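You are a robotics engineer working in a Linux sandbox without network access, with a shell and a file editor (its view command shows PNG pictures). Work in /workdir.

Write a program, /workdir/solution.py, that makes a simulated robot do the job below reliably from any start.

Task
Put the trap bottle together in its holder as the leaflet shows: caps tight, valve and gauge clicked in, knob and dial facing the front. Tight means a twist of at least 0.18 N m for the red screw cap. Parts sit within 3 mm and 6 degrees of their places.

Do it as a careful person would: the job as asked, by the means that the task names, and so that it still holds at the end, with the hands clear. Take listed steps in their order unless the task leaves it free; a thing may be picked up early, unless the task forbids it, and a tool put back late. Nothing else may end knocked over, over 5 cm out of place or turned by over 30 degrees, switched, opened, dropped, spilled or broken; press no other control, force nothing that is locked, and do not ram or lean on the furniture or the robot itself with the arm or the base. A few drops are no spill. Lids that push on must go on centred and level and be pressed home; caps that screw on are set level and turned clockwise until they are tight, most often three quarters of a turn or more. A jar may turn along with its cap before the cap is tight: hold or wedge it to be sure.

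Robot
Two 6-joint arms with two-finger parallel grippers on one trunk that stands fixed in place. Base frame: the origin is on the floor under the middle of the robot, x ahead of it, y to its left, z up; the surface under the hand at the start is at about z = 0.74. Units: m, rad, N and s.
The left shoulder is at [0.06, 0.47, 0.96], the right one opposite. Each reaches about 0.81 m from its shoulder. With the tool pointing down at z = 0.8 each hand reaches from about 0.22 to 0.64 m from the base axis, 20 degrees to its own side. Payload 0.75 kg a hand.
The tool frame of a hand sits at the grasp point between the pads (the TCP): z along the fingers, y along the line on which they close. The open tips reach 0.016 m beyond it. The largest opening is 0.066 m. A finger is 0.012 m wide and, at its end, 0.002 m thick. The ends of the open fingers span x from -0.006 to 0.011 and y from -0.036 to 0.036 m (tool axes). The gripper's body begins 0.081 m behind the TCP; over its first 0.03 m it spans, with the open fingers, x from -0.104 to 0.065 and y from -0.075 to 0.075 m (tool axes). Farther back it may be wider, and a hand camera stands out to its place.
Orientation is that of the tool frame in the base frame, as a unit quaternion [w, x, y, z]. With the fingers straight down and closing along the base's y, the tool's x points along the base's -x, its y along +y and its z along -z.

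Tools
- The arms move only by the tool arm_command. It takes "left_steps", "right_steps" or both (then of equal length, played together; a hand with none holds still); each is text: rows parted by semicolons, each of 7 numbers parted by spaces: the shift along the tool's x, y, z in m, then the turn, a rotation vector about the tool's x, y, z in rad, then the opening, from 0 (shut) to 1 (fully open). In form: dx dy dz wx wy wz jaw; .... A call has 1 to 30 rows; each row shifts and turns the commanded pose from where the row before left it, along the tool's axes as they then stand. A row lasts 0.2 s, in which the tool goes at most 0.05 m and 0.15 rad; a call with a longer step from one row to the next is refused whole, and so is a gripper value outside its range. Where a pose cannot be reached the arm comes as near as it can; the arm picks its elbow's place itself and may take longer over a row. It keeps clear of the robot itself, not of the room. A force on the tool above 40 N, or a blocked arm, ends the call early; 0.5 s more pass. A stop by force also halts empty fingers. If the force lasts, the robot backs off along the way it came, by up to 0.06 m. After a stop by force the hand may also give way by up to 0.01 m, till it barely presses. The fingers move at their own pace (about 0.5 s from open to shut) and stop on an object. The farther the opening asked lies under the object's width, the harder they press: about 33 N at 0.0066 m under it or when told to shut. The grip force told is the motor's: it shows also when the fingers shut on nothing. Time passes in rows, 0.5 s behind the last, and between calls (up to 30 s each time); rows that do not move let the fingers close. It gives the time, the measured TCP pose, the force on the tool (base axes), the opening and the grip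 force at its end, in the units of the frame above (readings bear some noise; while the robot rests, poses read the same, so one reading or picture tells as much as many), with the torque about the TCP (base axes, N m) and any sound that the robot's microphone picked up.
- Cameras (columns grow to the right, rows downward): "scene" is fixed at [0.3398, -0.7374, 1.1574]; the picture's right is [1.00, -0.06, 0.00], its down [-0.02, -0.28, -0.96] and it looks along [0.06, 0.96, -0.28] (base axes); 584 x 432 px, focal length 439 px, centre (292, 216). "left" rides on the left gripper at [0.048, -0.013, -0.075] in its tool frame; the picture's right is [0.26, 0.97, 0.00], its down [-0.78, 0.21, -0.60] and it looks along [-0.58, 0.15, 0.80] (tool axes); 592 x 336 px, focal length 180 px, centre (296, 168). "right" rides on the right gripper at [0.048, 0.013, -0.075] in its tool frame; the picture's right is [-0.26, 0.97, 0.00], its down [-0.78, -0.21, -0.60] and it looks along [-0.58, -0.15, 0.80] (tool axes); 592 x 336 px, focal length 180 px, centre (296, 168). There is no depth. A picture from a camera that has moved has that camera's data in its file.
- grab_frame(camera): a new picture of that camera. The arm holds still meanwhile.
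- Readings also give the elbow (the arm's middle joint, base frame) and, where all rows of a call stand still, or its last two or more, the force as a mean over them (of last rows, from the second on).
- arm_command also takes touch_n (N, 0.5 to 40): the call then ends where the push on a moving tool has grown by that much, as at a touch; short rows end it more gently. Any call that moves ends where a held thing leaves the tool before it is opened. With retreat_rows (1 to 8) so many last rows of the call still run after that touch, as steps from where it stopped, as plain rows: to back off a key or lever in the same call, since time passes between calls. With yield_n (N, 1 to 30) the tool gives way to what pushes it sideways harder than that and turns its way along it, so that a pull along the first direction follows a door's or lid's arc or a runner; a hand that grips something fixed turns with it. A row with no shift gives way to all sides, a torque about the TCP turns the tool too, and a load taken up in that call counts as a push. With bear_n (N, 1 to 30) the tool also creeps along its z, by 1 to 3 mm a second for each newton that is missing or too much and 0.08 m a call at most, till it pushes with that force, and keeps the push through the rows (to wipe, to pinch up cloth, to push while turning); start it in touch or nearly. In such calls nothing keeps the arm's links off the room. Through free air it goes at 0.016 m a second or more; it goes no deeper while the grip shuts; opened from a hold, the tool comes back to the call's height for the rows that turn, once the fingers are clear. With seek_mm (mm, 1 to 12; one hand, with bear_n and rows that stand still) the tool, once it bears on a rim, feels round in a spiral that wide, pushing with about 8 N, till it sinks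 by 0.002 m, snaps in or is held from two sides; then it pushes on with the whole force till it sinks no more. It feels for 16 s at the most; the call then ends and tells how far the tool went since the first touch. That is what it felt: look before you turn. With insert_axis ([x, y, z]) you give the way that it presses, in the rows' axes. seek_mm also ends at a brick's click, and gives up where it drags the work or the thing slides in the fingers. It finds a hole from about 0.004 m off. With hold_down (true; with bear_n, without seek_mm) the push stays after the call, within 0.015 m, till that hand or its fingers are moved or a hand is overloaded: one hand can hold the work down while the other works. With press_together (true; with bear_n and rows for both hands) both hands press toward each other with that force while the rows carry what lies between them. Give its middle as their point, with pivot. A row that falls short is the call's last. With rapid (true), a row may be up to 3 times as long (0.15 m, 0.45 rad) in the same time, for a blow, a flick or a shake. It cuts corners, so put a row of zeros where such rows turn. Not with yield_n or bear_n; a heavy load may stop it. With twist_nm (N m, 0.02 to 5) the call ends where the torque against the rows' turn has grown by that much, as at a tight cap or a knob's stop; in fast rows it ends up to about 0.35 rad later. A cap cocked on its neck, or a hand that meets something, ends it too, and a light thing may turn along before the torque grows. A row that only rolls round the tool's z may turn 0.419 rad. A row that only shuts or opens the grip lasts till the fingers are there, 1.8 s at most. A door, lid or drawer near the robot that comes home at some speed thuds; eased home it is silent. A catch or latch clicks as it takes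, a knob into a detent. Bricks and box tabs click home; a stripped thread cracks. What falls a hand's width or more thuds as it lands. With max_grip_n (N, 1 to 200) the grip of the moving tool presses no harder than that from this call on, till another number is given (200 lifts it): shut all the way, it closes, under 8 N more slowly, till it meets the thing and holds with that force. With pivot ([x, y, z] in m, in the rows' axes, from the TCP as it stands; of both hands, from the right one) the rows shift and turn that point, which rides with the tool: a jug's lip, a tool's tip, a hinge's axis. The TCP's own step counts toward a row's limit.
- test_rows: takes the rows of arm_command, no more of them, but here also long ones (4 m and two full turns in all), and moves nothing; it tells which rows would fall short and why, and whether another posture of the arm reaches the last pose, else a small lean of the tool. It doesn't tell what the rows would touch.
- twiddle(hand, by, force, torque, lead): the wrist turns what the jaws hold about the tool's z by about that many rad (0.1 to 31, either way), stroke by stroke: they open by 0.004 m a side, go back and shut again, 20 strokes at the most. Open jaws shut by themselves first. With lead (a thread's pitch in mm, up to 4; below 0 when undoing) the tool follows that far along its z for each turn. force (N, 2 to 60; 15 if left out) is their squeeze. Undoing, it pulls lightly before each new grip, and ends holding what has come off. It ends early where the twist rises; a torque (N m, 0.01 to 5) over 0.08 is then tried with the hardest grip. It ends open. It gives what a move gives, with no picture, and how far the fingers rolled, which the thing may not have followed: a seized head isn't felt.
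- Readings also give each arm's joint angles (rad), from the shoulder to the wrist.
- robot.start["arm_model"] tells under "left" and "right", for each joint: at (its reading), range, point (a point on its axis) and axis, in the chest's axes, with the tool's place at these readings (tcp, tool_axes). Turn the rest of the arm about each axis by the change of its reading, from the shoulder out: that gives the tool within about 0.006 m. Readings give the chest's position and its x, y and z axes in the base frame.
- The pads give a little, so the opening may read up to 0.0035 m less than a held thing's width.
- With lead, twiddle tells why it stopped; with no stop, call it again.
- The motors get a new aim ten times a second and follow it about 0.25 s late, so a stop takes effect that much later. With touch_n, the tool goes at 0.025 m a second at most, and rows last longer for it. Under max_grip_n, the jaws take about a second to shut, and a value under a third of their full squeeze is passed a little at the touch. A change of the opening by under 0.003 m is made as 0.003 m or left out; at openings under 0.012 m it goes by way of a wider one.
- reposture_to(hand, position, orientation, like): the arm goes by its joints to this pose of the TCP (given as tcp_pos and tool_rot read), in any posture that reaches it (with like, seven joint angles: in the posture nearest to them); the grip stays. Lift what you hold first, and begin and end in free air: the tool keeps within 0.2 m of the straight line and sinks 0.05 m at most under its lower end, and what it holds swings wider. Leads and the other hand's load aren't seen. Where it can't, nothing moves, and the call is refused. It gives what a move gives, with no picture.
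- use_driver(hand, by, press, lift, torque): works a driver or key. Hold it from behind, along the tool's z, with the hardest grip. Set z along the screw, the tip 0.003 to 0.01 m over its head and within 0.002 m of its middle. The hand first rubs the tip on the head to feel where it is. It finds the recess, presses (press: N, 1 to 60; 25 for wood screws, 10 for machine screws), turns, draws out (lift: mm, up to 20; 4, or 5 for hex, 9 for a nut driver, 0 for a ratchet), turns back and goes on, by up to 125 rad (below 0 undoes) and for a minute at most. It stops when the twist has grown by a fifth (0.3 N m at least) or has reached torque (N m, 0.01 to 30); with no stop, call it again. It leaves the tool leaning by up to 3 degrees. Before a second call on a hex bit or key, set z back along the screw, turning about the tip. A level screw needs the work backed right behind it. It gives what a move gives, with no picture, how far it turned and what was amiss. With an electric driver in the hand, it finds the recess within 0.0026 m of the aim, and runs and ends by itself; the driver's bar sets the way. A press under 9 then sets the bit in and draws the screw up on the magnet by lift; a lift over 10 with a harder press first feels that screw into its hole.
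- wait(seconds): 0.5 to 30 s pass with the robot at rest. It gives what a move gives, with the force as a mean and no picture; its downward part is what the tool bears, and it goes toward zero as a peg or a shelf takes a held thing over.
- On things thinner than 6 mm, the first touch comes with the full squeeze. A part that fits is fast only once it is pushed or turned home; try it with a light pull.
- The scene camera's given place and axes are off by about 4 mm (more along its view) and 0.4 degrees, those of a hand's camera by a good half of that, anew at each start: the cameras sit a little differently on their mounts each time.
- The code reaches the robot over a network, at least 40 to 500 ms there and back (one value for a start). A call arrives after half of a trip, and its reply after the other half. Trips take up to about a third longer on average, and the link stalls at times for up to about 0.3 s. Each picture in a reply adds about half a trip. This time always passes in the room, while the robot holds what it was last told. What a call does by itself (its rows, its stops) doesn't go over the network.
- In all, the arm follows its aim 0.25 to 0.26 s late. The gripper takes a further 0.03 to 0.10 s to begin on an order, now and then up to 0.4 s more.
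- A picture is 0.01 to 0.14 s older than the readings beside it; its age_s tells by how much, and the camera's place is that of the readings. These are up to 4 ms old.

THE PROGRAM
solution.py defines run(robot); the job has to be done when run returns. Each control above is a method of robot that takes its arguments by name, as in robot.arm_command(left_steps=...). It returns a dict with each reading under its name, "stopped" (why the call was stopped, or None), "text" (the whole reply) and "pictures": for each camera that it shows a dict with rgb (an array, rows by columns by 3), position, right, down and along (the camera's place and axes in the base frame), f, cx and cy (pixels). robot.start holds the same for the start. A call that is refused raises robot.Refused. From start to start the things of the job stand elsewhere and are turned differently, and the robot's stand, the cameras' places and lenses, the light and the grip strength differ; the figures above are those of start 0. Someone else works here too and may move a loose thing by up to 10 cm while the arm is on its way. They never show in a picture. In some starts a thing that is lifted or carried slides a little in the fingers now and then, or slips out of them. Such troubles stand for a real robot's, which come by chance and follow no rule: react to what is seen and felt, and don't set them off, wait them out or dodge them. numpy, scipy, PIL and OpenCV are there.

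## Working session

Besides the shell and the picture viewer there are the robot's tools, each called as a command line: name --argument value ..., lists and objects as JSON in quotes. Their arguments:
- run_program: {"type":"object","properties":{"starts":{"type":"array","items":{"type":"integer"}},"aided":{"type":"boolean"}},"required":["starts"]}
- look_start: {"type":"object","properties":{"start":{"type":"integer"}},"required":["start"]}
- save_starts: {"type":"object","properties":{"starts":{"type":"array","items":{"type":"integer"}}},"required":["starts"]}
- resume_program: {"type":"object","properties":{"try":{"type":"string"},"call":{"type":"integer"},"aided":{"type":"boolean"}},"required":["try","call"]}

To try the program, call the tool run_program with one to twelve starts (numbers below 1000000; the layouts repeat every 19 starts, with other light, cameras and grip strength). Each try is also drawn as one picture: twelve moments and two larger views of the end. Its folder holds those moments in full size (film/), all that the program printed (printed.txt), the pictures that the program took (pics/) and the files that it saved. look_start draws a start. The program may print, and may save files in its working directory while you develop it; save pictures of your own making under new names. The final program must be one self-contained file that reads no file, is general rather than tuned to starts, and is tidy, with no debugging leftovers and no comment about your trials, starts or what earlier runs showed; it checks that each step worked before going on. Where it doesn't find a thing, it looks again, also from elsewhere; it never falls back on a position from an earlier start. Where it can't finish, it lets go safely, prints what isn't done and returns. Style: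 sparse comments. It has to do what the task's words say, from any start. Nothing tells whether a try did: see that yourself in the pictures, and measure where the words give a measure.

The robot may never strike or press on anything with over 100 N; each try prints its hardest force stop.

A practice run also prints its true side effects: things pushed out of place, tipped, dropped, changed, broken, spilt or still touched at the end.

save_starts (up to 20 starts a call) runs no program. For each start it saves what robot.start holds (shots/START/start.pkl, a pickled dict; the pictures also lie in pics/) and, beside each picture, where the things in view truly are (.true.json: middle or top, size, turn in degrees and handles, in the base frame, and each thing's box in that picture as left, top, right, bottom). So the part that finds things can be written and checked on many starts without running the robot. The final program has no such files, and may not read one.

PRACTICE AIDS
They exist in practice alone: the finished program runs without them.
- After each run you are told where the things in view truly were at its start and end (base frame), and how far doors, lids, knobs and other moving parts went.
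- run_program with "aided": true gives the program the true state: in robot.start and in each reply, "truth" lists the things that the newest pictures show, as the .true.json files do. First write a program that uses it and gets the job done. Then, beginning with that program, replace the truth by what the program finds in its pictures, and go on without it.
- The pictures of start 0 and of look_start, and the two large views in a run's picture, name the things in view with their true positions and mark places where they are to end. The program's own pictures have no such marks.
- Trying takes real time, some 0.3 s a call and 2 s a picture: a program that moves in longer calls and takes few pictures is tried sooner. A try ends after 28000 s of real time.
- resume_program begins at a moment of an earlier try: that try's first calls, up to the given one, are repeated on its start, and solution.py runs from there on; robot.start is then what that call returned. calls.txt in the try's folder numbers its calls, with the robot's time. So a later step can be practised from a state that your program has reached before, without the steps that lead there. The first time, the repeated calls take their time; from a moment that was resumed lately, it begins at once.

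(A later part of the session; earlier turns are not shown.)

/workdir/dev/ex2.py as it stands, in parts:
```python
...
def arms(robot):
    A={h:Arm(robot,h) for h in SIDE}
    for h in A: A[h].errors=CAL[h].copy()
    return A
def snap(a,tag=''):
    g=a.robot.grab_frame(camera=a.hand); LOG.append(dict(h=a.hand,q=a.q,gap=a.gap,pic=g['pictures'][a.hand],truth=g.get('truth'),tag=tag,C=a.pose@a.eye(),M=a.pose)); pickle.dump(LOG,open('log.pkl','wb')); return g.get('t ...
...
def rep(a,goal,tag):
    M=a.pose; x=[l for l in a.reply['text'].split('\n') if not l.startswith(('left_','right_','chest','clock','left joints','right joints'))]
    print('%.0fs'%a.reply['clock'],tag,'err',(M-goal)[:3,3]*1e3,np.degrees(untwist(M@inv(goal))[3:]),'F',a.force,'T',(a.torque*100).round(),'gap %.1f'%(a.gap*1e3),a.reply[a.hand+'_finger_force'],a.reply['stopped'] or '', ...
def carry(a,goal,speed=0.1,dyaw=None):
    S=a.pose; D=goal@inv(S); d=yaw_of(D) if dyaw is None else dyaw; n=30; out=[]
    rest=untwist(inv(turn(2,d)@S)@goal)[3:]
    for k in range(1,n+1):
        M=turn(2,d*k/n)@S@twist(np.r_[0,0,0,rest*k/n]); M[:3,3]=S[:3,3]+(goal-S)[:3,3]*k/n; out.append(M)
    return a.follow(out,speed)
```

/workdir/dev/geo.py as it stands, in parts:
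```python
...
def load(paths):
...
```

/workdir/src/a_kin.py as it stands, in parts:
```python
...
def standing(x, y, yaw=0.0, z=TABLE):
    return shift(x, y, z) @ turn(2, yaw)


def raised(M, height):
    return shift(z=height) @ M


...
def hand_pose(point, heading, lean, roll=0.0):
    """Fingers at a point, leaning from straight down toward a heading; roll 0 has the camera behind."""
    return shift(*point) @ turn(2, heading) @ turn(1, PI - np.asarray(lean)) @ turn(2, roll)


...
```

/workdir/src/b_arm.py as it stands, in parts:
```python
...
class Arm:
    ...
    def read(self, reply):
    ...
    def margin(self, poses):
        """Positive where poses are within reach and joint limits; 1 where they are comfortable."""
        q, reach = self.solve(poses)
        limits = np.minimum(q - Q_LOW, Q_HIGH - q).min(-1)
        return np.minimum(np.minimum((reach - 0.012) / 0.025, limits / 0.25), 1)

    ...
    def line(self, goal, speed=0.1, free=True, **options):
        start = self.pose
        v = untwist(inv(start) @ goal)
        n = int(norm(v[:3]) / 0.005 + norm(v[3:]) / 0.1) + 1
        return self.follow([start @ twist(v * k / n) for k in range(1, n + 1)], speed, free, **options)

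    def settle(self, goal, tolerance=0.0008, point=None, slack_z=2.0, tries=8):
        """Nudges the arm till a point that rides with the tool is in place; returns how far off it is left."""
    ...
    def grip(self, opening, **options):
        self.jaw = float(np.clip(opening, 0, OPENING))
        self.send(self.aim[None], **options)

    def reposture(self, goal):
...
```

```bash
cd /workdir && ls && cat src/a_kin.py && cat src/b_arm.py
```

```text
dev
pics
runs
shots
solution.py
src
start0
v
"""Assembles the trap bottle: bottle into holder, tubes, caps, vent valve, gauge."""
import itertools

import cv2
import numpy as np
from scipy.spatial.transform import Rotation

PI = np.pi
TABLE = 0.74
UP = np.array([0.0, 0.0, 1.0])
SIDE = {"left": -1.0, "right": 1.0}
inv, norm, rad = np.linalg.inv, np.linalg.norm, np.radians


class Failed(Exception):
    """A step did not work."""


# ---------------------------------------------------------------- poses

def turn(axis, angle):
    angle = np.asarray(angle, float)
    i, j = (axis + 1) % 3, (axis + 2) % 3
    M = np.zeros(angle.shape + (4, 4))
    M[..., 3, 3] = M[..., axis, axis] = 1
    M[..., i, i] = M[..., j, j] = np.cos(angle)
    M[..., j, i] = np.sin(angle)
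    M[..., i, j] = -np.sin(angle)
    return M


def shift(x=0.0, y=0.0, z=0.0):
    x, y, z = np.broadcast_arrays(x, y, z)
    M = np.tile(np.eye(4), x.shape + (1, 1))
    M[..., 0, 3], M[..., 1, 3], M[..., 2, 3] = x, y, z
    return M


def twist(v):
    M = shift(*v[:3])
    M[:3, :3] = Rotation.from_rotvec(v[3:]).as_matrix()
    return M


def untwist(M):
    return np.r_[M[:3, 3], Rotation.from_matrix(M[:3, :3]).as_rotvec()]


def apply(M, points):
    return points @ M[:3, :3].T + M[:3, 3]


def standing(x, y, yaw=0.0, z=TABLE):
    return shift(x, y, z) @ turn(2, yaw)


def raised(M, height):
    return shift(z=height) @ M


def yaw_of(M):
    return np.arctan2(M[1, 0] - M[0, 1], M[0, 0] + M[1, 1])


def lean_of(M):
    return np.arccos(np.clip(M[2, 2], -1, 1))


def wrap(angle):
    return (angle + PI) % (2 * PI) - PI


def hand_pose(point, heading, lean, roll=0.0):
    """Fingers at a point, leaning from straight down toward a heading; roll 0 has the camera behind."""
    return shift(*point) @ turn(2, heading) @ turn(1, PI - np.asarray(lean)) @ turn(2, roll)


# ---------------------------------------------------------------- arm geometry

UPPER, ELBOW_OFFSET, FORE, WRIST = 0.3, 0.05955, 0.3, 0.2
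Q_LOW = np.array([-2.9, -1.7, 0.2, -2.9, 0.3, -2.92])
Q_HIGH = np.array([2.9, 1.15, 3.0, 2.9, 2.1, 2.92])


def links(q):
    """Joint frames from the shoulder out, then the tool."""
    a = turn(2, q[..., 0])
    b = a @ turn(1, q[..., 1])
    c = b @ shift(ELBOW_OFFSET, 0, UPPER) @ turn(1, q[..., 2])
    d = c @ shift(z=FORE) @ turn(2, q[..., 3])
    e = d @ turn(1, q[..., 4])
    return a, b, c, d, e, e @ turn(2, q[..., 5]) @ shift(z=WRIST)


def forward(q):
    return links(q)[5]


def jacobian(q):
    frames = links(q)
    axes = np.array([F[:3, k] for F, k in zip(frames, (2, 1, 1, 2, 1, 2))])
    arms = frames[5][:3, 3] - np.array([F[:3, 3] for F in frames])
    return np.vstack([np.cross(axes, arms).T, axes.T])


def inverse(M):
    """Joint angles for tool poses in the shoulder's frame, and the reach left over."""
    w = M[..., :3, 3] - WRIST * M[..., :3, 2]
    r, d = np.hypot(w[..., 0], w[..., 1]), norm(w, axis=-1)
    a, skew = np.hypot(UPPER, ELBOW_OFFSET), np.arctan2(ELBOW_OFFSET, UPPER)
    bend = np.arccos(np.clip((d * d - a * a - FORE ** 2) / (2 * a * FORE), -1, 1))
    q0 = np.arctan2(w[..., 1], w[..., 0])
    q1 = np.arctan2(r, w[..., 2]) - np.arctan2(FORE * np.sin(bend), a + FORE * np.cos(bend)) - skew
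    W = turn(1, -q1 - bend - skew) @ turn(2, -q0) @ M
    q = [q0, q1, bend + skew, np.arctan2(W[..., 1, 2], W[..., 0, 2]),
         np.arccos(np.clip(W[..., 2, 2], -1, 1)), np.arctan2(W[..., 2, 1], -W[..., 2, 0])]
    return np.stack(q, -1), a + FORE - d


# ---------------------------------------------------------------- arm control

OPENING = 0.066
PLAY = np.array([4.0, 14.5, 9.5, 3.5, 3.5, 4.5]) * 1e-3
SAG = np.array([0.0, -24.0, -8.0, 0.0, -3.0, 0.0]) * 1e-3
# Uncertainty of an arm's mounting, its joint zeros and its camera's mounting.
ARM_SIGMA = np.r_[[0.004] * 3, 0.005, 0.005, 1e-4, [0.008] * 3, 0.03, 0.05, 0.05, [0.002] * 3, [0.004] * 3]


def quaternion_pose(position, wxyz):
    M = shift(*position)
    M[:3, :3] = Rotation.from_quat(np.roll(wxyz, -1)).as_matrix()
    return M


def camera_pose(picture):
    u, _, v = np.linalg.svd(np.stack([picture[k] for k in ("right", "down", "along")], 1))
    M = shift(*picture["position"])
    M[:3, :3] = u @ v
    return M


class Arm:
    """Moves the true fingertips: joint readings are corrected by the calibration, aims by friction and sag."""

    def __init__(self, robot, hand):
        self.robot, self.hand = robot, hand
        model = robot.start["arm_model"][hand]
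        self.shoulder = shift(model["point"][1][0], model["point"][1][1], round(robot.start["chest position"][2], 2))
        tool = shift(*np.add(model["tcp"], robot.start["chest position"]))
        tool[:3, :3] = Rotation.from_matrix(np.transpose(model["tool_axes"])).as_matrix()
        self.mount = inv(tool) @ camera_pose(robot.start["pictures"][hand])
        self.errors = np.zeros(18)
        self.read(robot.start)
        self.jaw = OPENING
        self.sag = SAG.copy()
        self.aim = self.q + SAG

    def read(self, reply):
        h, s = self.hand, SIDE[self.hand]
        q = np.array(reply[h + "_joint angles"])[[0, 1, 3, 4, 5, 6]] * [s, 1, 1, s, 1, s]
        seen = inv(self.shoulder) @ quaternion_pose(reply[h + "_tcp_pos"], reply[h + "_tool_rot"])
        now = forward(q)
        miss = np.r_[seen[:3, 3] - now[:3, 3], untwist(seen @ inv(now))[3:]]
        weight = np.array([6.0, 6.0, 6.0, 1.0, 1.0, 1.0])
        J = jacobian(q) * weight[:, None]
        self.q = q + np.linalg.solve(J.T @ J + np.eye(6), J.T @ (miss * weight))
        self.gap = reply[h + "_finger_gap"]
        self.force = np.array(reply.get(h + "_mean force", reply[h + "_contact_force"]))
        self.torque = np.array(reply[h + "_ft_torque"])
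        self.reply = reply

    def tool_at(self, q, errors=None):
        e = self.errors if errors is None else errors
        return self.shoulder @ twist(e[:6]) @ forward(q + e[6:12])

    def eye(self, errors=None):
        """The camera in the tool's frame."""
        return twist((self.errors if errors is None else errors)[12:]) @ self.mount

    @property
    def pose(self):
        return self.tool_at(self.q)

    def solve(self, poses):
        q, reach = inverse(inv(self.shoulder @ twist(self.errors[:6])) @ poses)
        return q - self.errors[6:12], reach

    def margin(self, poses):
        """Positive where poses are within reach and joint limits; 1 where they are comfortable."""
        q, reach = self.solve(poses)
        limits = np.minimum(q - Q_LOW, Q_HIGH - q).min(-1)
        return np.minimum(np.minimum((reach - 0.012) / 0.025, limits / 0.25), 1)

    def send(self, aims, **options):
        steps = inv(forward(np.vstack([self.aim, aims[:-1]]))) @ forward(aims)
        jaw = " %.4f" % (self.jaw / OPENING)
        rows = ";".join(" ".join("%.6f" % v for v in untwist(M)) + jaw for M in steps)
        self.read(self.robot.arm_command(**{self.hand + "_steps": rows}, **options))
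        self.aim = self.q + self.sag if self.reply["stopped"] else aims[-1]

    def track(self, path, speed=0.12, free=True, **options):
        """Follows a path of joint angles; returns why it was stopped, if it was."""
        path = np.vstack([self.q, path])
        poses = forward(path)
        steps = np.array([untwist(M) for M in inv(poses[:-1]) @ poses[1:]])
        cost = np.max([norm(steps[:, :3], axis=1) / (0.2 * speed), norm(steps[:, 3:], axis=1) / min(0.095, speed),
                       np.abs(np.diff(path, axis=0)).max(1) / 0.2], 0)
        clock = np.r_[0, np.cumsum(cost + 1e-6)]
        ticks = np.linspace(0, clock[-1], int(np.ceil(clock[-1])) + 1)
        q = np.stack([np.interp(ticks, clock, joint) for joint in path.T], 1)
        way = np.sign(np.diff(q, axis=0)) * (np.ptp(path, axis=0) > 0.0007)
        aims = q[1:] + self.sag + PLAY * way
        if np.abs(aims[0] - self.aim).max() > 0.02 and clock[-1] > 1:
            aims = np.vstack([q[0] + self.sag + PLAY * way[0], aims])
        for k in range(0, len(aims), 30):
            self.send(aims[k:k + 30], **options)
            if self.reply["stopped"]:
                return self.reply["stopped"]
        if free:
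            lag = self.aim - self.q
            moved = np.abs(q[-1] - q[max(-3, -len(q))]) > 0.003
            self.sag += 0.5 * moved * (lag - PLAY * way[-1] - self.sag)
            self.sag = np.clip(self.sag, lag - 1.2 * PLAY, lag + 1.2 * PLAY)
        return None

    def follow(self, poses, speed=0.12, free=True, **options):
        q, reach = self.solve(np.asarray(poses))
        if reach.min() < 0.002 or np.abs(np.diff(np.vstack([self.q, q]), axis=0)).max() > 1.0:
            raise Failed("the %s arm cannot follow its path" % self.hand)
        return self.track(q, speed, free, **options)

    def line(self, goal, speed=0.1, free=True, **options):
        start = self.pose
        v = untwist(inv(start) @ goal)
        n = int(norm(v[:3]) / 0.005 + norm(v[3:]) / 0.1) + 1
        return self.follow([start @ twist(v * k / n) for k in range(1, n + 1)], speed, free, **options)

    def settle(self, goal, tolerance=0.0008, point=None, slack_z=2.0, tries=8):
        """Nudges the arm till a point that rides with the tool is in place; returns how far off it is left."""
        point = np.zeros(3) if point is None else point
        for k in range(tries + 1):
            now = self.pose
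            miss = (apply(goal, point) - apply(now, point)) / [1, 1, slack_z]
            off = max(norm(miss), 0.06 * norm(untwist(inv(now) @ goal)[3:]))
            if off < tolerance or k == tries:
                return off
            self.follow([goal])

    def grip(self, opening, **options):
        self.jaw = float(np.clip(opening, 0, OPENING))
        self.send(self.aim[None], **options)

    def reposture(self, goal):
        q = self.solve(goal)[0]
        self.sag = SAG.copy()
        aim = q + SAG
        M, s = self.shoulder @ forward(aim), SIDE[self.hand]
        like = np.insert(aim * [s, 1, 1, s, 1, s], 2, 0.0)
        wxyz = np.roll(Rotation.from_matrix(M[:3, :3]).as_quat(), 1)
        self.read(self.robot.reposture_to(hand=self.hand, position=M[:3, 3].tolist(), orientation=wxyz.tolist(),
                                          like=like.tolist()))
        self.aim = aim
```

```bash
cd /workdir && cat dev/ex2.py && cat solution.py && cat dev/geo.py && cat dev/mont.py
```

```text
import sys,pickle; sys.path.insert(0,'/workdir/dev')
for f in ('a_kin','b_arm'): exec(open(f'/workdir/src/{f}.py').read())
np.set_printoptions(precision=1,suppress=True,linewidth=170)
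CAL={'left':np.r_[-.00553,.00113,-.00154,0,0,0,rad([-.14,-.1-.08,-.02+.08,-.34,-1.84,1.72]),.00043,-.001,-.00352,rad([.11,-.16,.02])],
     'right':np.r_[0,-.00064,-.00037,0,0,0,rad([-.13,.2-.08,-.5+.08,.47,.83,-.02]),.00007,-.0018,-.00237,rad([-.04,.09,0])]}
HOLDER=standing(.4817,.040,rad(180.1)); SEAT=raised(HOLDER,.007)
LOG=[]
def arms(robot):
    A={h:Arm(robot,h) for h in SIDE}
    for h in A: A[h].errors=CAL[h].copy()
    return A
def snap(a,tag=''):
    g=a.robot.grab_frame(camera=a.hand); LOG.append(dict(h=a.hand,q=a.q,gap=a.gap,pic=g['pictures'][a.hand],truth=g.get('truth'),tag=tag,C=a.pose@a.eye(),M=a.pose)); pickle.dump(LOG,open('log.pkl','wb')); return g.get('truth')
def truth(robot,*names):
    g=robot.grab_frame(camera='scene')
    for t in g['truth']:
        if any(n in t['name'] for n in names): print('      truth',t['name'],t['centre'],t['yaw'],'tilt',t['tilt'],t['foot_top_z'])
def rep(a,goal,tag):
    M=a.pose; x=[l for l in a.reply['text'].split('\n') if not l.startswith(('left_','right_','chest','clock','left joints','right joints'))]
    print('%.0fs'%a.reply['clock'],tag,'err',(M-goal)[:3,3]*1e3,np.degrees(untwist(M@inv(goal))[3:]),'F',a.force,'T',(a.torque*100).round(),'gap %.1f'%(a.gap*1e3),a.reply[a.hand+'_finger_force'],a.reply['stopped'] or '',*x)
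def carry(a,goal,speed=0.1,dyaw=None):
    S=a.pose; D=goal@inv(S); d=yaw_of(D) if dyaw is None else dyaw; n=30; out=[]
    rest=untwist(inv(turn(2,d)@S)@goal)[3:]
    for k in range(1,n+1):
        M=turn(2,d*k/n)@S@twist(np.r_[0,0,0,rest*k/n]); M[:3,3]=S[:3,3]+(goal-S)[:3,3]*k/n; out.append(M)
    return a.follow(out,speed)
exec(open('/workdir/dev/ex2.py').read())
def run(robot):
    A=arms(robot); A['left'].reposture(hand_pose([.33,.42,1.08],0,0)); a=A['right']
    B=standing(.4846,-.2134,rad(-92))
    G=hand_pose([0,0,.1145],rad(-90),rad(40))
    W=B@G; P=SEAT@G; print(a.margin(W),a.margin(raised(P,.05)))
    a.reposture(raised(W,.09)); rep(a,raised(W,.09),'repo')
    a.grip(.045); a.line(raised(W,.04)); rep(a,raised(W,.04),'pre'); print(a.settle(raised(W,.04))); rep(a,raised(W,.04),'pre'); snap(a)
    a.line(W,.04); rep(a,W,'at'); print(a.settle(W)); rep(a,W,'at'); snap(a)
    a.grip(0); rep(a,W,'grip'); snap(a); truth(robot,'bottle')
    a.line(raised(W,.015),.04); rep(a,raised(W,.015),'lift'); a.settle(raised(W,.05),.002); rep(a,raised(W,.05),'lift'); snap(a); truth(robot,'bottle'); print(a.sag*1e3)
    carry(a,raised(P,.045)); rep(a,raised(P,.045),'over'); print(a.settle(raised(P,.036),point=inv(G)[:3,3])); rep(a,raised(P,.036),'over'); snap(a); truth(robot,'bottle')
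    for z in (.024,.012,.002,-.003):
        a.line(raised(P,z),.03,free=False); rep(a,raised(P,z),'down %g'%z)
    truth(robot,'bottle'); snap(a)
    a.grip(.045); rep(a,P,'open'); a.line(raised(P,.07)); snap(a); truth(robot,'bottle')
import sys; sys.path.insert(0,'/workdir/dev')
from kin import *
import pickle, cv2
from scipy.ndimage import map_coordinates
def D(v): return T(Rot.from_rotvec(v[3:6]).as_matrix(),v[:3])
inv=np.linalg.inv
class Cyl:
    def __init__(s,r,z0,z1,hole=0,M=np.eye(4),n=40,parts='tbsh',solid=True): s.__dict__.update(locals())
    def edges(s,eye):
        e=(eye-s.M[:3,3])@s.M[:3,:3]; a=(np.arange(s.n)+.5)*2*np.pi/s.n
        u=np.stack([np.cos(a),np.sin(a),0*a],1); t=np.stack([-u[:,1],u[:,0],0*a],1); z=np.array([0,0,1.])
        P=[];Tn=[]
        if 't' in s.parts: P+=[u*s.r+z*s.z1];Tn+=[t]
        if 'b' in s.parts: P+=[u*s.r+z*s.z0];Tn+=[t]
        if 'h' in s.parts and s.hole: P+=[u*s.hole+z*s.z1];Tn+=[t]
        if 'f' in s.parts and s.hole: P+=[u*s.hole+z*s.z0];Tn+=[t]
        if 's' in s.parts:
            d=np.hypot(*e[:2]); b=np.arctan2(e[1],e[0]); w=np.arccos(min(1,s.r/d)); zz=np.linspace(s.z0,s.z1,10)[1:-1]
            for k in (b-w,b+w): P+=[np.stack([s.r*np.cos(k)+0*zz,s.r*np.sin(k)+0*zz,zz],1)];Tn+=[np.tile(z,(8,1))]
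        return np.concatenate(P)@s.M[:3,:3].T+s.M[:3,3],np.concatenate(Tn)@s.M[:3,:3].T
    def inside(s,P):
        p=(P-s.M[:3,3])@s.M[:3,:3]; r=np.hypot(p[...,0],p[...,1]); e=2e-4
        return s.solid&(r<s.r-e)&(r>s.hole+e if s.hole else True)&(p[...,2]>s.z0+e)&(p[...,2]<s.z1-e)
class Box:
    def __init__(s,lo,hi,n=8,solid=True): s.lo=np.array(lo);s.hi=np.array(hi);s.n=n;s.solid=solid
    def edges(s,eye):
        P=[];Tn=[]; t=(np.arange(s.n)+.5)/s.n
        for k in range(3):
            for a in (0,1):
                for b in (0,1):
                    w=np.zeros((s.n,3)); w[:,k]=t; w[:,(k+1)%3]=a; w[:,(k+2)%3]=b
                    P+=[s.lo+w*(s.hi-s.lo)]; Tn+=[np.tile(np.eye(3)[k],(s.n,1))]
        return np.concatenate(P),np.concatenate(Tn)
    def inside(s,P): return s.solid&np.all((P>s.lo+2e-4)&(P<s.hi-2e-4),-1)
STEPS=0.0006*1.22**np.arange(28)
def edges(sol,eye):
    E=[s.edges(eye) for s in sol]; return np.concatenate([e[0] for e in E]),np.concatenate([e[1] for e in E])
def visible(sol,P,eye):
    d=eye-P; d/=np.linalg.norm(d,axis=1)[:,None]; Q=P[:,None]+d[:,None]*STEPS[:,None]
    return ~np.any([s.inside(Q).any(1) for s in sol],0)
def proj(C,P,f=179.9,c=(296,168)):
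    p=(P-C[:3,3])@C[:3,:3]; z=np.where(p[...,2:]>0.01,p[...,2:],np.nan); return p[...,:2]/z*f+c
def sample(img,uv):
    m=np.nan_to_num(uv-0.5,nan=-100).astype(np.float32); sh=m.shape[:-1]; m=m.reshape(len(m),-1,2)
    o=cv2.remap(img,m,None,cv2.INTER_LINEAR,borderMode=cv2.BORDER_CONSTANT,borderValue=0)
    return o.reshape(sh+o.shape[2:])
def search(img,uv,n,R):
    s=np.arange(-R-1,R+1.01,0.5); pr=sample(img,uv[:,None]+n[:,None]*s[:,None])
    g=np.linalg.norm(pr[:,2:]-pr[:,:-2],axis=-1); s=s[1:-1]
    pk=(g[:,1:-1]>=g[:,2:])&(g[:,1:-1]>g[:,:-2])
    k=(g[:,1:-1]*pk*np.exp(-0.5*(s[1:-1]/(0.7*R))**2)).argmax(1)+1; i=np.arange(len(k))
    a,b,c=g[i,k-1],g[i,k],g[i,k+1]
    return s[k]+0.25*(a-c)/np.minimum(a-2*b+c,-1e-6),b*pk[i,k-1]
def load(paths):
    L=[]
    for p in paths:
        d=pickle.load(open(p+'/log.pkl','rb')); st=d['start']
        mount={h:inv(T(np.array(st['arm_model'][h]['tool_axes']).T,np.array(st['arm_model'][h]['tcp'])+[0,0,.96]))@campose(st['pictures'][h]) for h in SIGN}
        for e in d['log']:
            if e['h']=='scene': continue
            e['mount']=mount[e['h']]; q=ik(e['h'],campose(e['pic'])@inv(e['mount']))
            if q is not None and np.abs(q-e['q']).max()<0.1: e['q']=q
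            e['img']=cv2.GaussianBlur(e['pic']['rgb'].astype(np.float32),(0,0),0.6); L.append(e)
    return L
import numpy as np, cv2
def mont(ims,cols,path,labels=None,scale=1):
    ims=[np.ascontiguousarray(i).copy() for i in ims]
    if scale!=1: ims=[cv2.resize(i,None,fx=scale,fy=scale,interpolation=cv2.INTER_CUBIC if scale>1 else cv2.INTER_AREA) for i in ims]
    h=max(i.shape[0] for i in ims); w=max(i.shape[1] for i in ims); rows=-(-len(ims)//cols)
    W=np.zeros((h*rows,w*cols,3),np.uint8)
    for k,i in enumerate(ims):
        if labels is not None: cv2.putText(i,str(labels[k]),(3,16),0,0.55,(255,255,0),2)
        W[h*(k//cols):h*(k//cols)+i.shape[0],w*(k%cols):w*(k%cols)+i.shape[1]]=i
    cv2.imwrite(path,W[...,::-1])
```

View /workdir/start0/pics/000_scene.png

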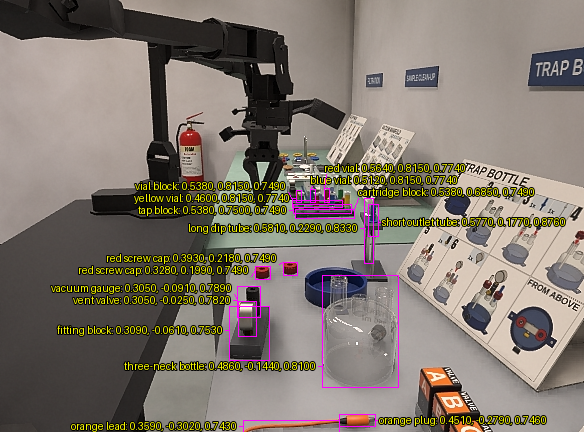

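```bash
cd /workdir && ls runs v shots/5 shots/5/pics && python3 -c "
import json
for t in json.load(open('shots/5/pics/000_scene.true.json')): print(t)
" | cut -c1-400
```

```text
runs:
002_start5
003_start5
004_start5
005_start5
006_start5
007_start23
007_start5
008_start5
009_start5

shots/5:
pics
start.pkl

shots/5/pics:
000_left.json
000_left.png
000_left.true.json
000_right.json
000_right.png
000_right.true.json
000_scene.json
000_scene.png
000_scene.true.json

v:
a.png
b.png
m0.png
m1.png
time_s
things
```

```bash
cd /workdir && python3 -c "
import json,glob
for s in range(19):
    T={}
    for c in ('scene','left','right'):
        for t in json.load(open(f'shots/{s}/pics/000_{c}.true.json'))['things']:
            T[(t['name'],tuple(t['centre']))]=t
    o=[]
    for (n,c),t in sorted(T.items()):
        if any(k in n for k in ('bottle','tube','screw cap','valve','gauge','fitting')) and c[1]<0.5 and c[1]>-0.3 and not n.startswith(('inlet','outlet')): o.append('%s(%.3f,%.3f,%d)'%(n.split()[-2][:4]+n.split()[-1][:3],c[0],c[1],t['yaw']))
    print(s,*o)
print(t)
"; cat runs/009_start5/printed.txt | head
```

```text
0 fittblo(0.309,-0.061,-97) diptub(0.581,0.229,-95) screcap(0.328,0.199,-49) screcap(0.393,0.218,-49) outltub(0.577,0.177,-95) threbot(0.486,-0.144,141) vacugau(0.305,-0.091,-97) ventval(0.305,-0.025,-97)
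1 fittblo(0.314,-0.017,-86) diptub(0.504,0.303,-58) screcap(0.395,0.331,-144) screcap(0.407,0.212,112) outltub(0.532,0.259,-58) threbot(0.486,-0.099,137) tubesta(0.518,0.281,-58) vacugau(0.316,-0.047,-86) ventval(0.304,0.017,-86)
2 fittblo(0.347,-0.131,-87) diptub(0.516,0.191,-85) screcap(0.360,0.005,-18) screcap(0.404,0.186,-126) outltub(0.521,0.139,-85) threbot(0.599,-0.196,170) vacugau(0.348,-0.161,-87) ventval(0.337,-0.096,-87)
3 fittblo(0.317,-0.158,-91) diptub(0.568,0.136,-67) screcap(0.374,0.080,-108) screcap(0.477,0.236,33) outltub(0.588,0.088,-67) threbot(0.504,-0.190,75) vacugau(0.316,-0.188,-91) ventval(0.310,-0.122,-91)
4 fittblo(0.374,0.060,-106) diptub(0.633,0.322,-114) screcap(0.436,0.422,-99) screcap(0.467,0.324,-103) outltub(0.611,0.275,-114) threbot(0.586,-0.018,53) tubesta(0.622,0.299,-114) vacugau(0.366,0.031,-106) ventval(0.376,0.096,-106)
5 fittblo(0.302,-0.061,-85) diptub(0.571,0.114,-78) screcap(0.349,0.120,-97) screcap(0.452,0.202,38) outltub(0.582,0.064,-78) threbot(0.484,-0.227,-2) tubesta(0.577,0.089,-78) vacugau(0.304,-0.091,-85) ventval(0.291,-0.027,-85)
6 fittblo(0.368,-0.031,-92) diptub(0.540,0.234,-79) screcap(0.296,0.210,-158) screcap(0.382,0.181,-62) outltub(0.550,0.183,-79) threbot(0.443,-0.209,14) tubesta(0.545,0.209,-79) vacugau(0.367,-0.061,-92) ventval(0.361,0.004,-92)
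7 fittblo(0.312,-0.155,-102) diptub(0.597,0.236,-103) screcap(0.325,0.256,-63) screcap(0.347,0.109,-165) outltub(0.585,0.185,-103) threbot(0.444,-0.173,2) vacugau(0.306,-0.184,-102) ventval(0.312,-0.119,-102)
8 fittblo(0.340,-0.179,-102) diptub(0.514,0.255,-63) screcap(0.341,-0.011,-113) screcap(0.403,0.237,-87) outltub(0.537,0.209,-63) threbot(0.492,-0.156,124) vacugau(0.334,-0.208,-102) ventval(0.340,-0.143,-102)
9 fittblo(0.336,-0.030,-62) diptub(0.511,0.332,-103) screcap(0.371,0.206,-177) screcap(0.397,0.112,-178) outltub(0.499,0.281,-103) threbot(0.523,-0.042,-64) tubesta(0.505,0.307,-103) vacugau(0.350,-0.056,-62) ventval(0.313,-0.002,-62)
10 fittblo(0.325,-0.166,-72) diptub(0.504,0.153,-107) screcap(0.347,0.169,-111) screcap(0.350,-0.018,-177) outltub(0.489,0.103,-107) threbot(0.461,-0.201,83) tubesta(0.496,0.128,-107) vacugau(0.334,-0.194,-72) ventval(0.306,-0.135,-72)
11 fittblo(0.347,-0.089,-89) diptub(0.556,0.267,-98) screcap(0.305,0.235,-94) screcap(0.396,0.104,-179) outltub(0.548,0.216,-98) threbot(0.491,-0.180,160) vacugau(0.347,-0.119,-89) ventval(0.338,-0.054,-89)
12 fittblo(0.337,-0.111,-84) diptub(0.467,0.260,-105) screcap(0.309,0.264,-110) screcap(0.315,0.143,-48) outltub(0.453,0.210,-105) threbot(0.477,-0.188,172) tubesta(0.460,0.235,-105) vacugau(0.340,-0.141,-84) ventval(0.326,-0.077,-84)
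13 fittblo(0.357,-0.015,-91) diptub(0.542,0.208,-71) screcap(0.336,0.240,-69) screcap(0.388,0.161,-86) outltub(0.559,0.158,-71) threbot(0.538,-0.173,-86) tubesta(0.551,0.183,-71) vacugau(0.357,-0.045,-91) ventval(0.350,0.020,-91)
14 fittblo(0.340,-0.155,-71) diptub(0.477,0.282,-101) screcap(0.319,0.118,-84) screcap(0.348,0.222,-65) outltub(0.467,0.231,-101) threbot(0.510,-0.131,-84) tubesta(0.472,0.256,-101) vacugau(0.350,-0.183,-71) ventval(0.321,-0.124,-71)
15 fittblo(0.331,-0.181,-101) diptub(0.464,0.235,-97) screcap(0.342,0.247,-90) screcap(0.392,0.111,95) outltub(0.457,0.183,-97) threbot(0.488,-0.181,0) tubesta(0.461,0.209,-97) vacugau(0.325,-0.211,-101) ventval(0.330,-0.145,-101)
16 fittblo(0.320,-0.109,-74) diptub(0.519,0.249,-106) screcap(0.322,0.097,100) screcap(0.343,0.281,-84) outltub(0.504,0.199,-106) threbot(0.514,-0.165,-27) vacugau(0.329,-0.138,-74) ventval(0.303,-0.078,-74)
17 fittblo(0.341,-0.046,-120) diptub(0.564,0.260,-65) screcap(0.363,0.206,-39) screcap(0.424,0.280,26) outltub(0.586,0.213,-65) threbot(0.467,-0.207,2) vacugau(0.326,-0.072,-120) ventval(0.352,-0.011,-120)
18 fittblo(0.319,-0.125,-111) diptub(0.584,0.271,-122) screcap(0.335,-0.006,21) screcap(0.471,0.241,23) outltub(0.557,0.227,-122) threbot(0.530,-0.148,169) vacugau(0.308,-0.153,-111) ventval(0.324,-0.090,-111)
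{'name': 'yellow vial', 'centre': [0.46, 0.765, 0.774], 'size': [0.019, 0.019, 0.06], 'yaw': -90.0, 'tilt': 0, 'foot_top_z': [0.744, 0.804]}
-0.6456237990969567 0.6007652853489102
Traceback (most recent call last):
  File "solution.py", line 7, in run
    a.reposture(raised(W,.09)); rep(a,raised(W,.09),'repo')
    ~~~~~~~~~~~^^^^^^^^^^^^^^^
  File "<string>", line 143, in reposture
```

View /workdir/shots/5/pics/000_scene.png

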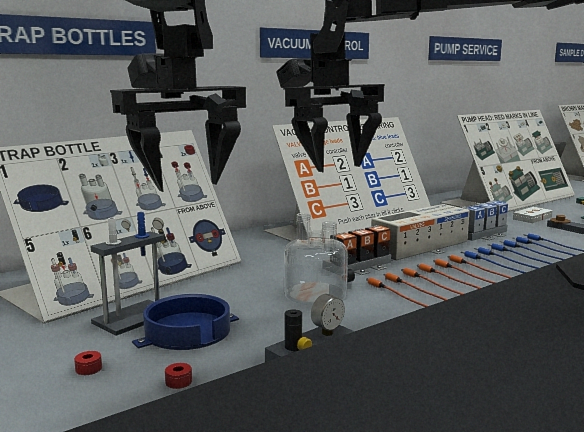

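```bash
cd /workdir && head -20 runs/008_start5/calls.txt | cut -c1-200; cat >> dev/ex2.py <<'EOF'
import os
def stage(A,name,**extra):
    pickle.dump((  {h:{k:v for k,v in a.__dict__.items() if k!='robot'} for h,a in A.items()},extra),open(f'stage_{name}.pkl','wb'))
    print('== stage',name,'clock',max(a.reply['clock'] for a in A.values()))
def restore(robot,path):
    S,extra=pickle.load(open(path,'rb')); A={}
    for h in S: a=Arm.__new__(Arm); a.__dict__.update(S[h]); a.robot=robot; A[h]=a
    return A,extra
def tr(robot,name,cam='scene'):
    g=robot.grab_frame(camera=cam)
    return [t for t in g['truth'] if name in t['name']]
def bottle_truth(robot):
    t=tr(robot,'three-neck')[0]; y=rad(t['yaw']-90); print('      bottle',t['centre'],t['yaw'],t['tilt'],t['foot_top_z'])
    return standing(t['centre'][0]-.0135*np.cos(y),t['centre'][1]-.0135*np.sin(y),y,t['foot_top_z'][0])
def go(a,goal,tag,speed=.1,settle=True,**k):
    a.line(goal,speed,**k); rep(a,goal,tag)
    if settle: 
        c=a.reply['clock']; o=a.settle(goal); rep(a,goal,'   settled %.1f in %.1fs'%(o*1e3,a.reply['clock']-c))
EOF
cat > solution.py <<'EOF'
exec(open('/workdir/dev/ex2.py').read())
def run(robot):
    A=arms(robot); A['left'].reposture(hand_pose([.33,.42,1.08],0,0)); a=A['right']
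    B=standing(.4846,-.2134,rad(-92))
    G=hand_pose([0,0,.1145],rad(90),0)
    W=B@G; B2=standing(.47,-.18,rad(180)); P=B2@G; print(a.margin(W),a.margin(raised(W,.09)),a.margin(raised(P,.05)))
    a.reposture(raised(W,.09)); rep(a,raised(W,.09),'repo')
    a.grip(.045); go(a,raised(W,.05),'pre'); snap(a)
    go(a,W,'at',.04); snap(a)
    a.grip(0); rep(a,W,'grip'); snap(a); bottle_truth(robot)
    go(a,raised(W,.02),'lift',.04); snap(a); bottle_truth(robot); print(a.sag*1e3)
    carry(a,raised(P,.02)); rep(a,raised(P,.02),'over'); bottle_truth(robot)
    go(a,raised(P,-.002),'down',.03,False,free=False); bottle_truth(robot)
    a.grip(.045); rep(a,P,'open'); go(a,raised(P,.06),'up',settle=False); B=bottle_truth(robot)
    G=hand_pose([0,0,.1145],rad(-90),rad(40))
    W=B@G; P=SEAT@G; print(a.margin(W),a.margin(raised(P,.05)))
    a.reposture(raised(W,.07)); rep(a,raised(W,.07),'repo')
    go(a,raised(W,.05),'pre'); snap(a)
    go(a,W,'at',.04); snap(a)
    a.grip(0); rep(a,W,'grip'); snap(a); bottle_truth(robot)
    go(a,raised(W,.02),'lift',.04,False); go(a,raised(W,.05),'lift',.04); snap(a); bottle_truth(robot); print(a.sag*1e3)
    carry(a,raised(P,.045)); rep(a,raised(P,.045),'over'); print(a.settle(raised(P,.036),point=inv(G)[:3,3])); rep(a,raised(P,.036),'over'); snap(a); bottle_truth(robot)
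    stage(A,'over')
    for z in (.024,.012,.002,-.003):
        a.line(raised(P,z),.03,free=False); rep(a,raised(P,z),'down %g'%z)
    bottle_truth(robot); snap(a)
    a.grip(.045); rep(a,P,'open'); a.line(raised(P,.07)); snap(a); bottle_truth(robot)
    stage(A,'seated')
EOF
```

```text
1 1.5 s reposture_to
2 2.8 s reposture_to
3 3.8 s wait
4 3.9 s grab_frame
5 6.2 s reposture_to
6 7.3 s wait
7 7.4 s grab_frame
8 8.6 s reposture_to
9 9.7 s wait
10 9.8 s grab_frame
11 10.8 s reposture_to
12 11.9 s wait
13 11.9 s grab_frame
14 13.4 s reposture_to
15 14.5 s wait
16 14.5 s grab_frame
17 20.1 s reposture_to
18 21.2 s wait
19 21.2 s grab_frame
20 23.9 s reposture_to
```

run_program --starts '[5]' --aided true

```text
start 5: the program ran to its end; ended at 53 s after 58 calls; force stops 0; side effects: none; picture: runs/010_start5/film.png
truly, at the start (base frame, m): three-neck bottle middle [0.484, -0.227, 0.81], turned -2.0 degrees; long dip tube middle [0.571, 0.114, 0.833], turned -78.0 degrees; short outlet tube middle [0.582, 0.064, 0.876], turned -78.0 degrees; red screw cap middle [0.452, 0.202, 0.749], turned 38.0 degrees; red screw cap middle [0.349, 0.12, 0.749], turned -97.0 degrees; vent valve middle [0.291, -0.027, 0.782], turned -85.0 degrees; vacuum gauge middle [0.304, -0.091, 0.789], turned -85.0 degrees; fitting block middle [0.302, -0.061, 0.753], turned -85.0 degrees; tube stand middle [0.577, 0.089, 0.806], turned -78.0 degrees; orange lead middle [0.359, -0.352, 0.743]; orange plug middle [0.451, -0.329, 0.746], turned 90.0 degrees; orange plug middle [0.451, -0.376, 0.746], turned 90.0 degrees; orange plug middle [0.451, -0.424, 0.746], turned 90.0 degrees; orange lead middle [0.359, -0.447, 0.743]
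truly, at the end (base frame, m): three-neck bottle middle [0.469, 0.041, 0.816], turned -89.0 degrees; long dip tube middle [0.571, 0.114, 0.833], turned -78.0 degrees; short outlet tube middle [0.582, 0.064, 0.876], turned -78.0 degrees; red screw cap middle [0.452, 0.202, 0.749], turned 38.0 degrees; red screw cap middle [0.349, 0.12, 0.749], turned -97.0 degrees; vent valve middle [0.291, -0.027, 0.782], turned -85.0 degrees; vacuum gauge middle [0.304, -0.091, 0.789], turned -85.0 degrees; tube stand middle [0.577, 0.089, 0.806], turned -78.0 degrees; fitting block middle [0.302, -0.061, 0.753], turned -85.0 degrees; leaflet middle [0.773, 0.022, 0.873], turned -79.0 degrees; orange plug middle [0.451, -0.329, 0.746], turned 90.0 degrees
] T [-7.  1.  2.] gap 26.9 31.1 
      bottle [0.458, -0.177, 0.833] -90.0 0 [0.762, 0.903]
23s down err [0.6 0.6 1.3] [ 0.1 -0.2  0.2] F [ 0.7 -0.7  0.9] T [-2. 20. -1.] gap 26.9 30.5 
      bottle [0.458, -0.178, 0.81] -90.0 0 [0.74, 0.88]
24s open err [ 1.   1.  -0.8] [ 0.2 -0.3  0.2] F [1.5 0.8 0.2] T [-4.  1. -1.] gap 44.5 0.0 
26s up err [2.3 2.4 9.4] [ 0.8 -0.9  0.1] F [-1.2 -0.4 -1.5] T [-5. -4.  2.] gap 44.5 0.1 
      bottle [0.458, -0.178, 0.81] -90.0 0 [0.74, 0.88]
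1.0 0.6007652853489102
30s repo err [-0.   1.4 -1.9] [-0.5  0.   0.1] F [4.1 2.2 0.1] T [-8.  2.  4.] gap 44.5 0.2 
30s pre err [ 0.6 -0.3  0.3] [-0.4 -0.6  0. ] F [1.9 0.5 1.3] T [-4.  5.  3.] gap 44.5 0.1 
30s    settled 0.7 in 0.0s err [ 0.6 -0.3  0.3] [-0.4 -0.6  0. ] F [1.9 0.5 1.3] T [-4.  5.  3.] gap 44.5 0.1 
32s at err [ 1.2 -1.1  0.8] [-0.1  0.2 -0.3] F [-0.3 -0.3  1.9] T [0. 0. 2.] gap 44.5 0.0 
33s    settled 0.6 in 0.8s err [ 0.3 -0.5  0.1] [ 0.4 -0.2  0. ] F [ 3.5  0.7 -0.4] T [-2. -4. -3.] gap 44.5 0.1 
34s grip err [-0.6 -0.2  0. ] [ 0.3 -0.1  0.1] F [ 1.8  0.2 -0.1] T [18. -9.  7.] gap 26.9 31.1 
      bottle [0.459, -0.178, 0.81] -90.0 0 [0.74, 0.88]
36s lift err [-2.8 -1.6 -6.4] [-0.5  0.3  0.3] F [ 0.5  0.2 -7.5] T [ 4. -6. -5.] gap 26.9 31.3 
38s lift err [-1.4 -0.5 -1.9] [-0.3  0.5  0.1] F [ 0.4  0.1 -8. ] T [  2. -10.  -2.] gap 26.9 30.9 
38s    settled 0.7 in 0.8s err [ 0.7 -0.  -0.5] [-0.1  0.1 -0.2] F [ 1.2  0.1 -6.6] T [-5. -1.  4.] gap 26.9 31.0 
      bottle [0.46, -0.178, 0.86] -90.0 0 [0.789, 0.93]
[  0.6 -26.8 -17.8  12.6   1.8  -0.5]
42s over err [-5.4  1.5 -6.3] [-0.8  0.9  0.6] F [-6.9 -6.4 -4.7] T [ 3. -5. -1.] gap 26.9 31.6 
0.0006277196090268888
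44s over err [ 0.7 -0.1  1. ] [0.1 0.2 0.1] F [ 2.1  1.6 -5.9] T [-3. -1.  2.] gap 26.9 31.0 
      bottle [0.471, 0.04, 0.85] -89.0 0 [0.78, 0.92]
== stage over clock 44.0
46s down 0.024 err [ 0.7  0.2 -1.4] [ 0.  0. -0.] F [ 0.4 -0.4 -2. ] T [-7. -1.  2.] gap 26.9 31.1 
47s down 0.012 err [ 0.2 -0.  -1.6] [0.  0.1 0.1] F [ 0.8  0.9 -3. ] T [-7.  3.  2.] gap 26.9 31.3 
48s down 0.002 err [0.4 0.7 1.4] [ 0.3 -0.   0.1] F [ 0.5 -0.4 -0.3] T [-25.  16.   5.] gap 26.9 30.5 
49s down -0.003 err [0.7 0.8 6.1] [ 0.6  0.1 -0.1] F [ 0.2 -2.8  6.6] T [-27.  37.  10.] gap 26.9 30.4 
      bottle [0.469, 0.041, 0.816] -90.0 0 [0.746, 0.886]
51s open err [0.5 0.9 3.4] [ 0.7  0.2 -0. ] F [-0.6 -0.3  0.2] T [ 1.  0. -3.] gap 44.5 0.0 
      bottle [0.469, 0.041, 0.816] -89.0 0 [0.746, 0.886]
== stage seated clock 52.5
```

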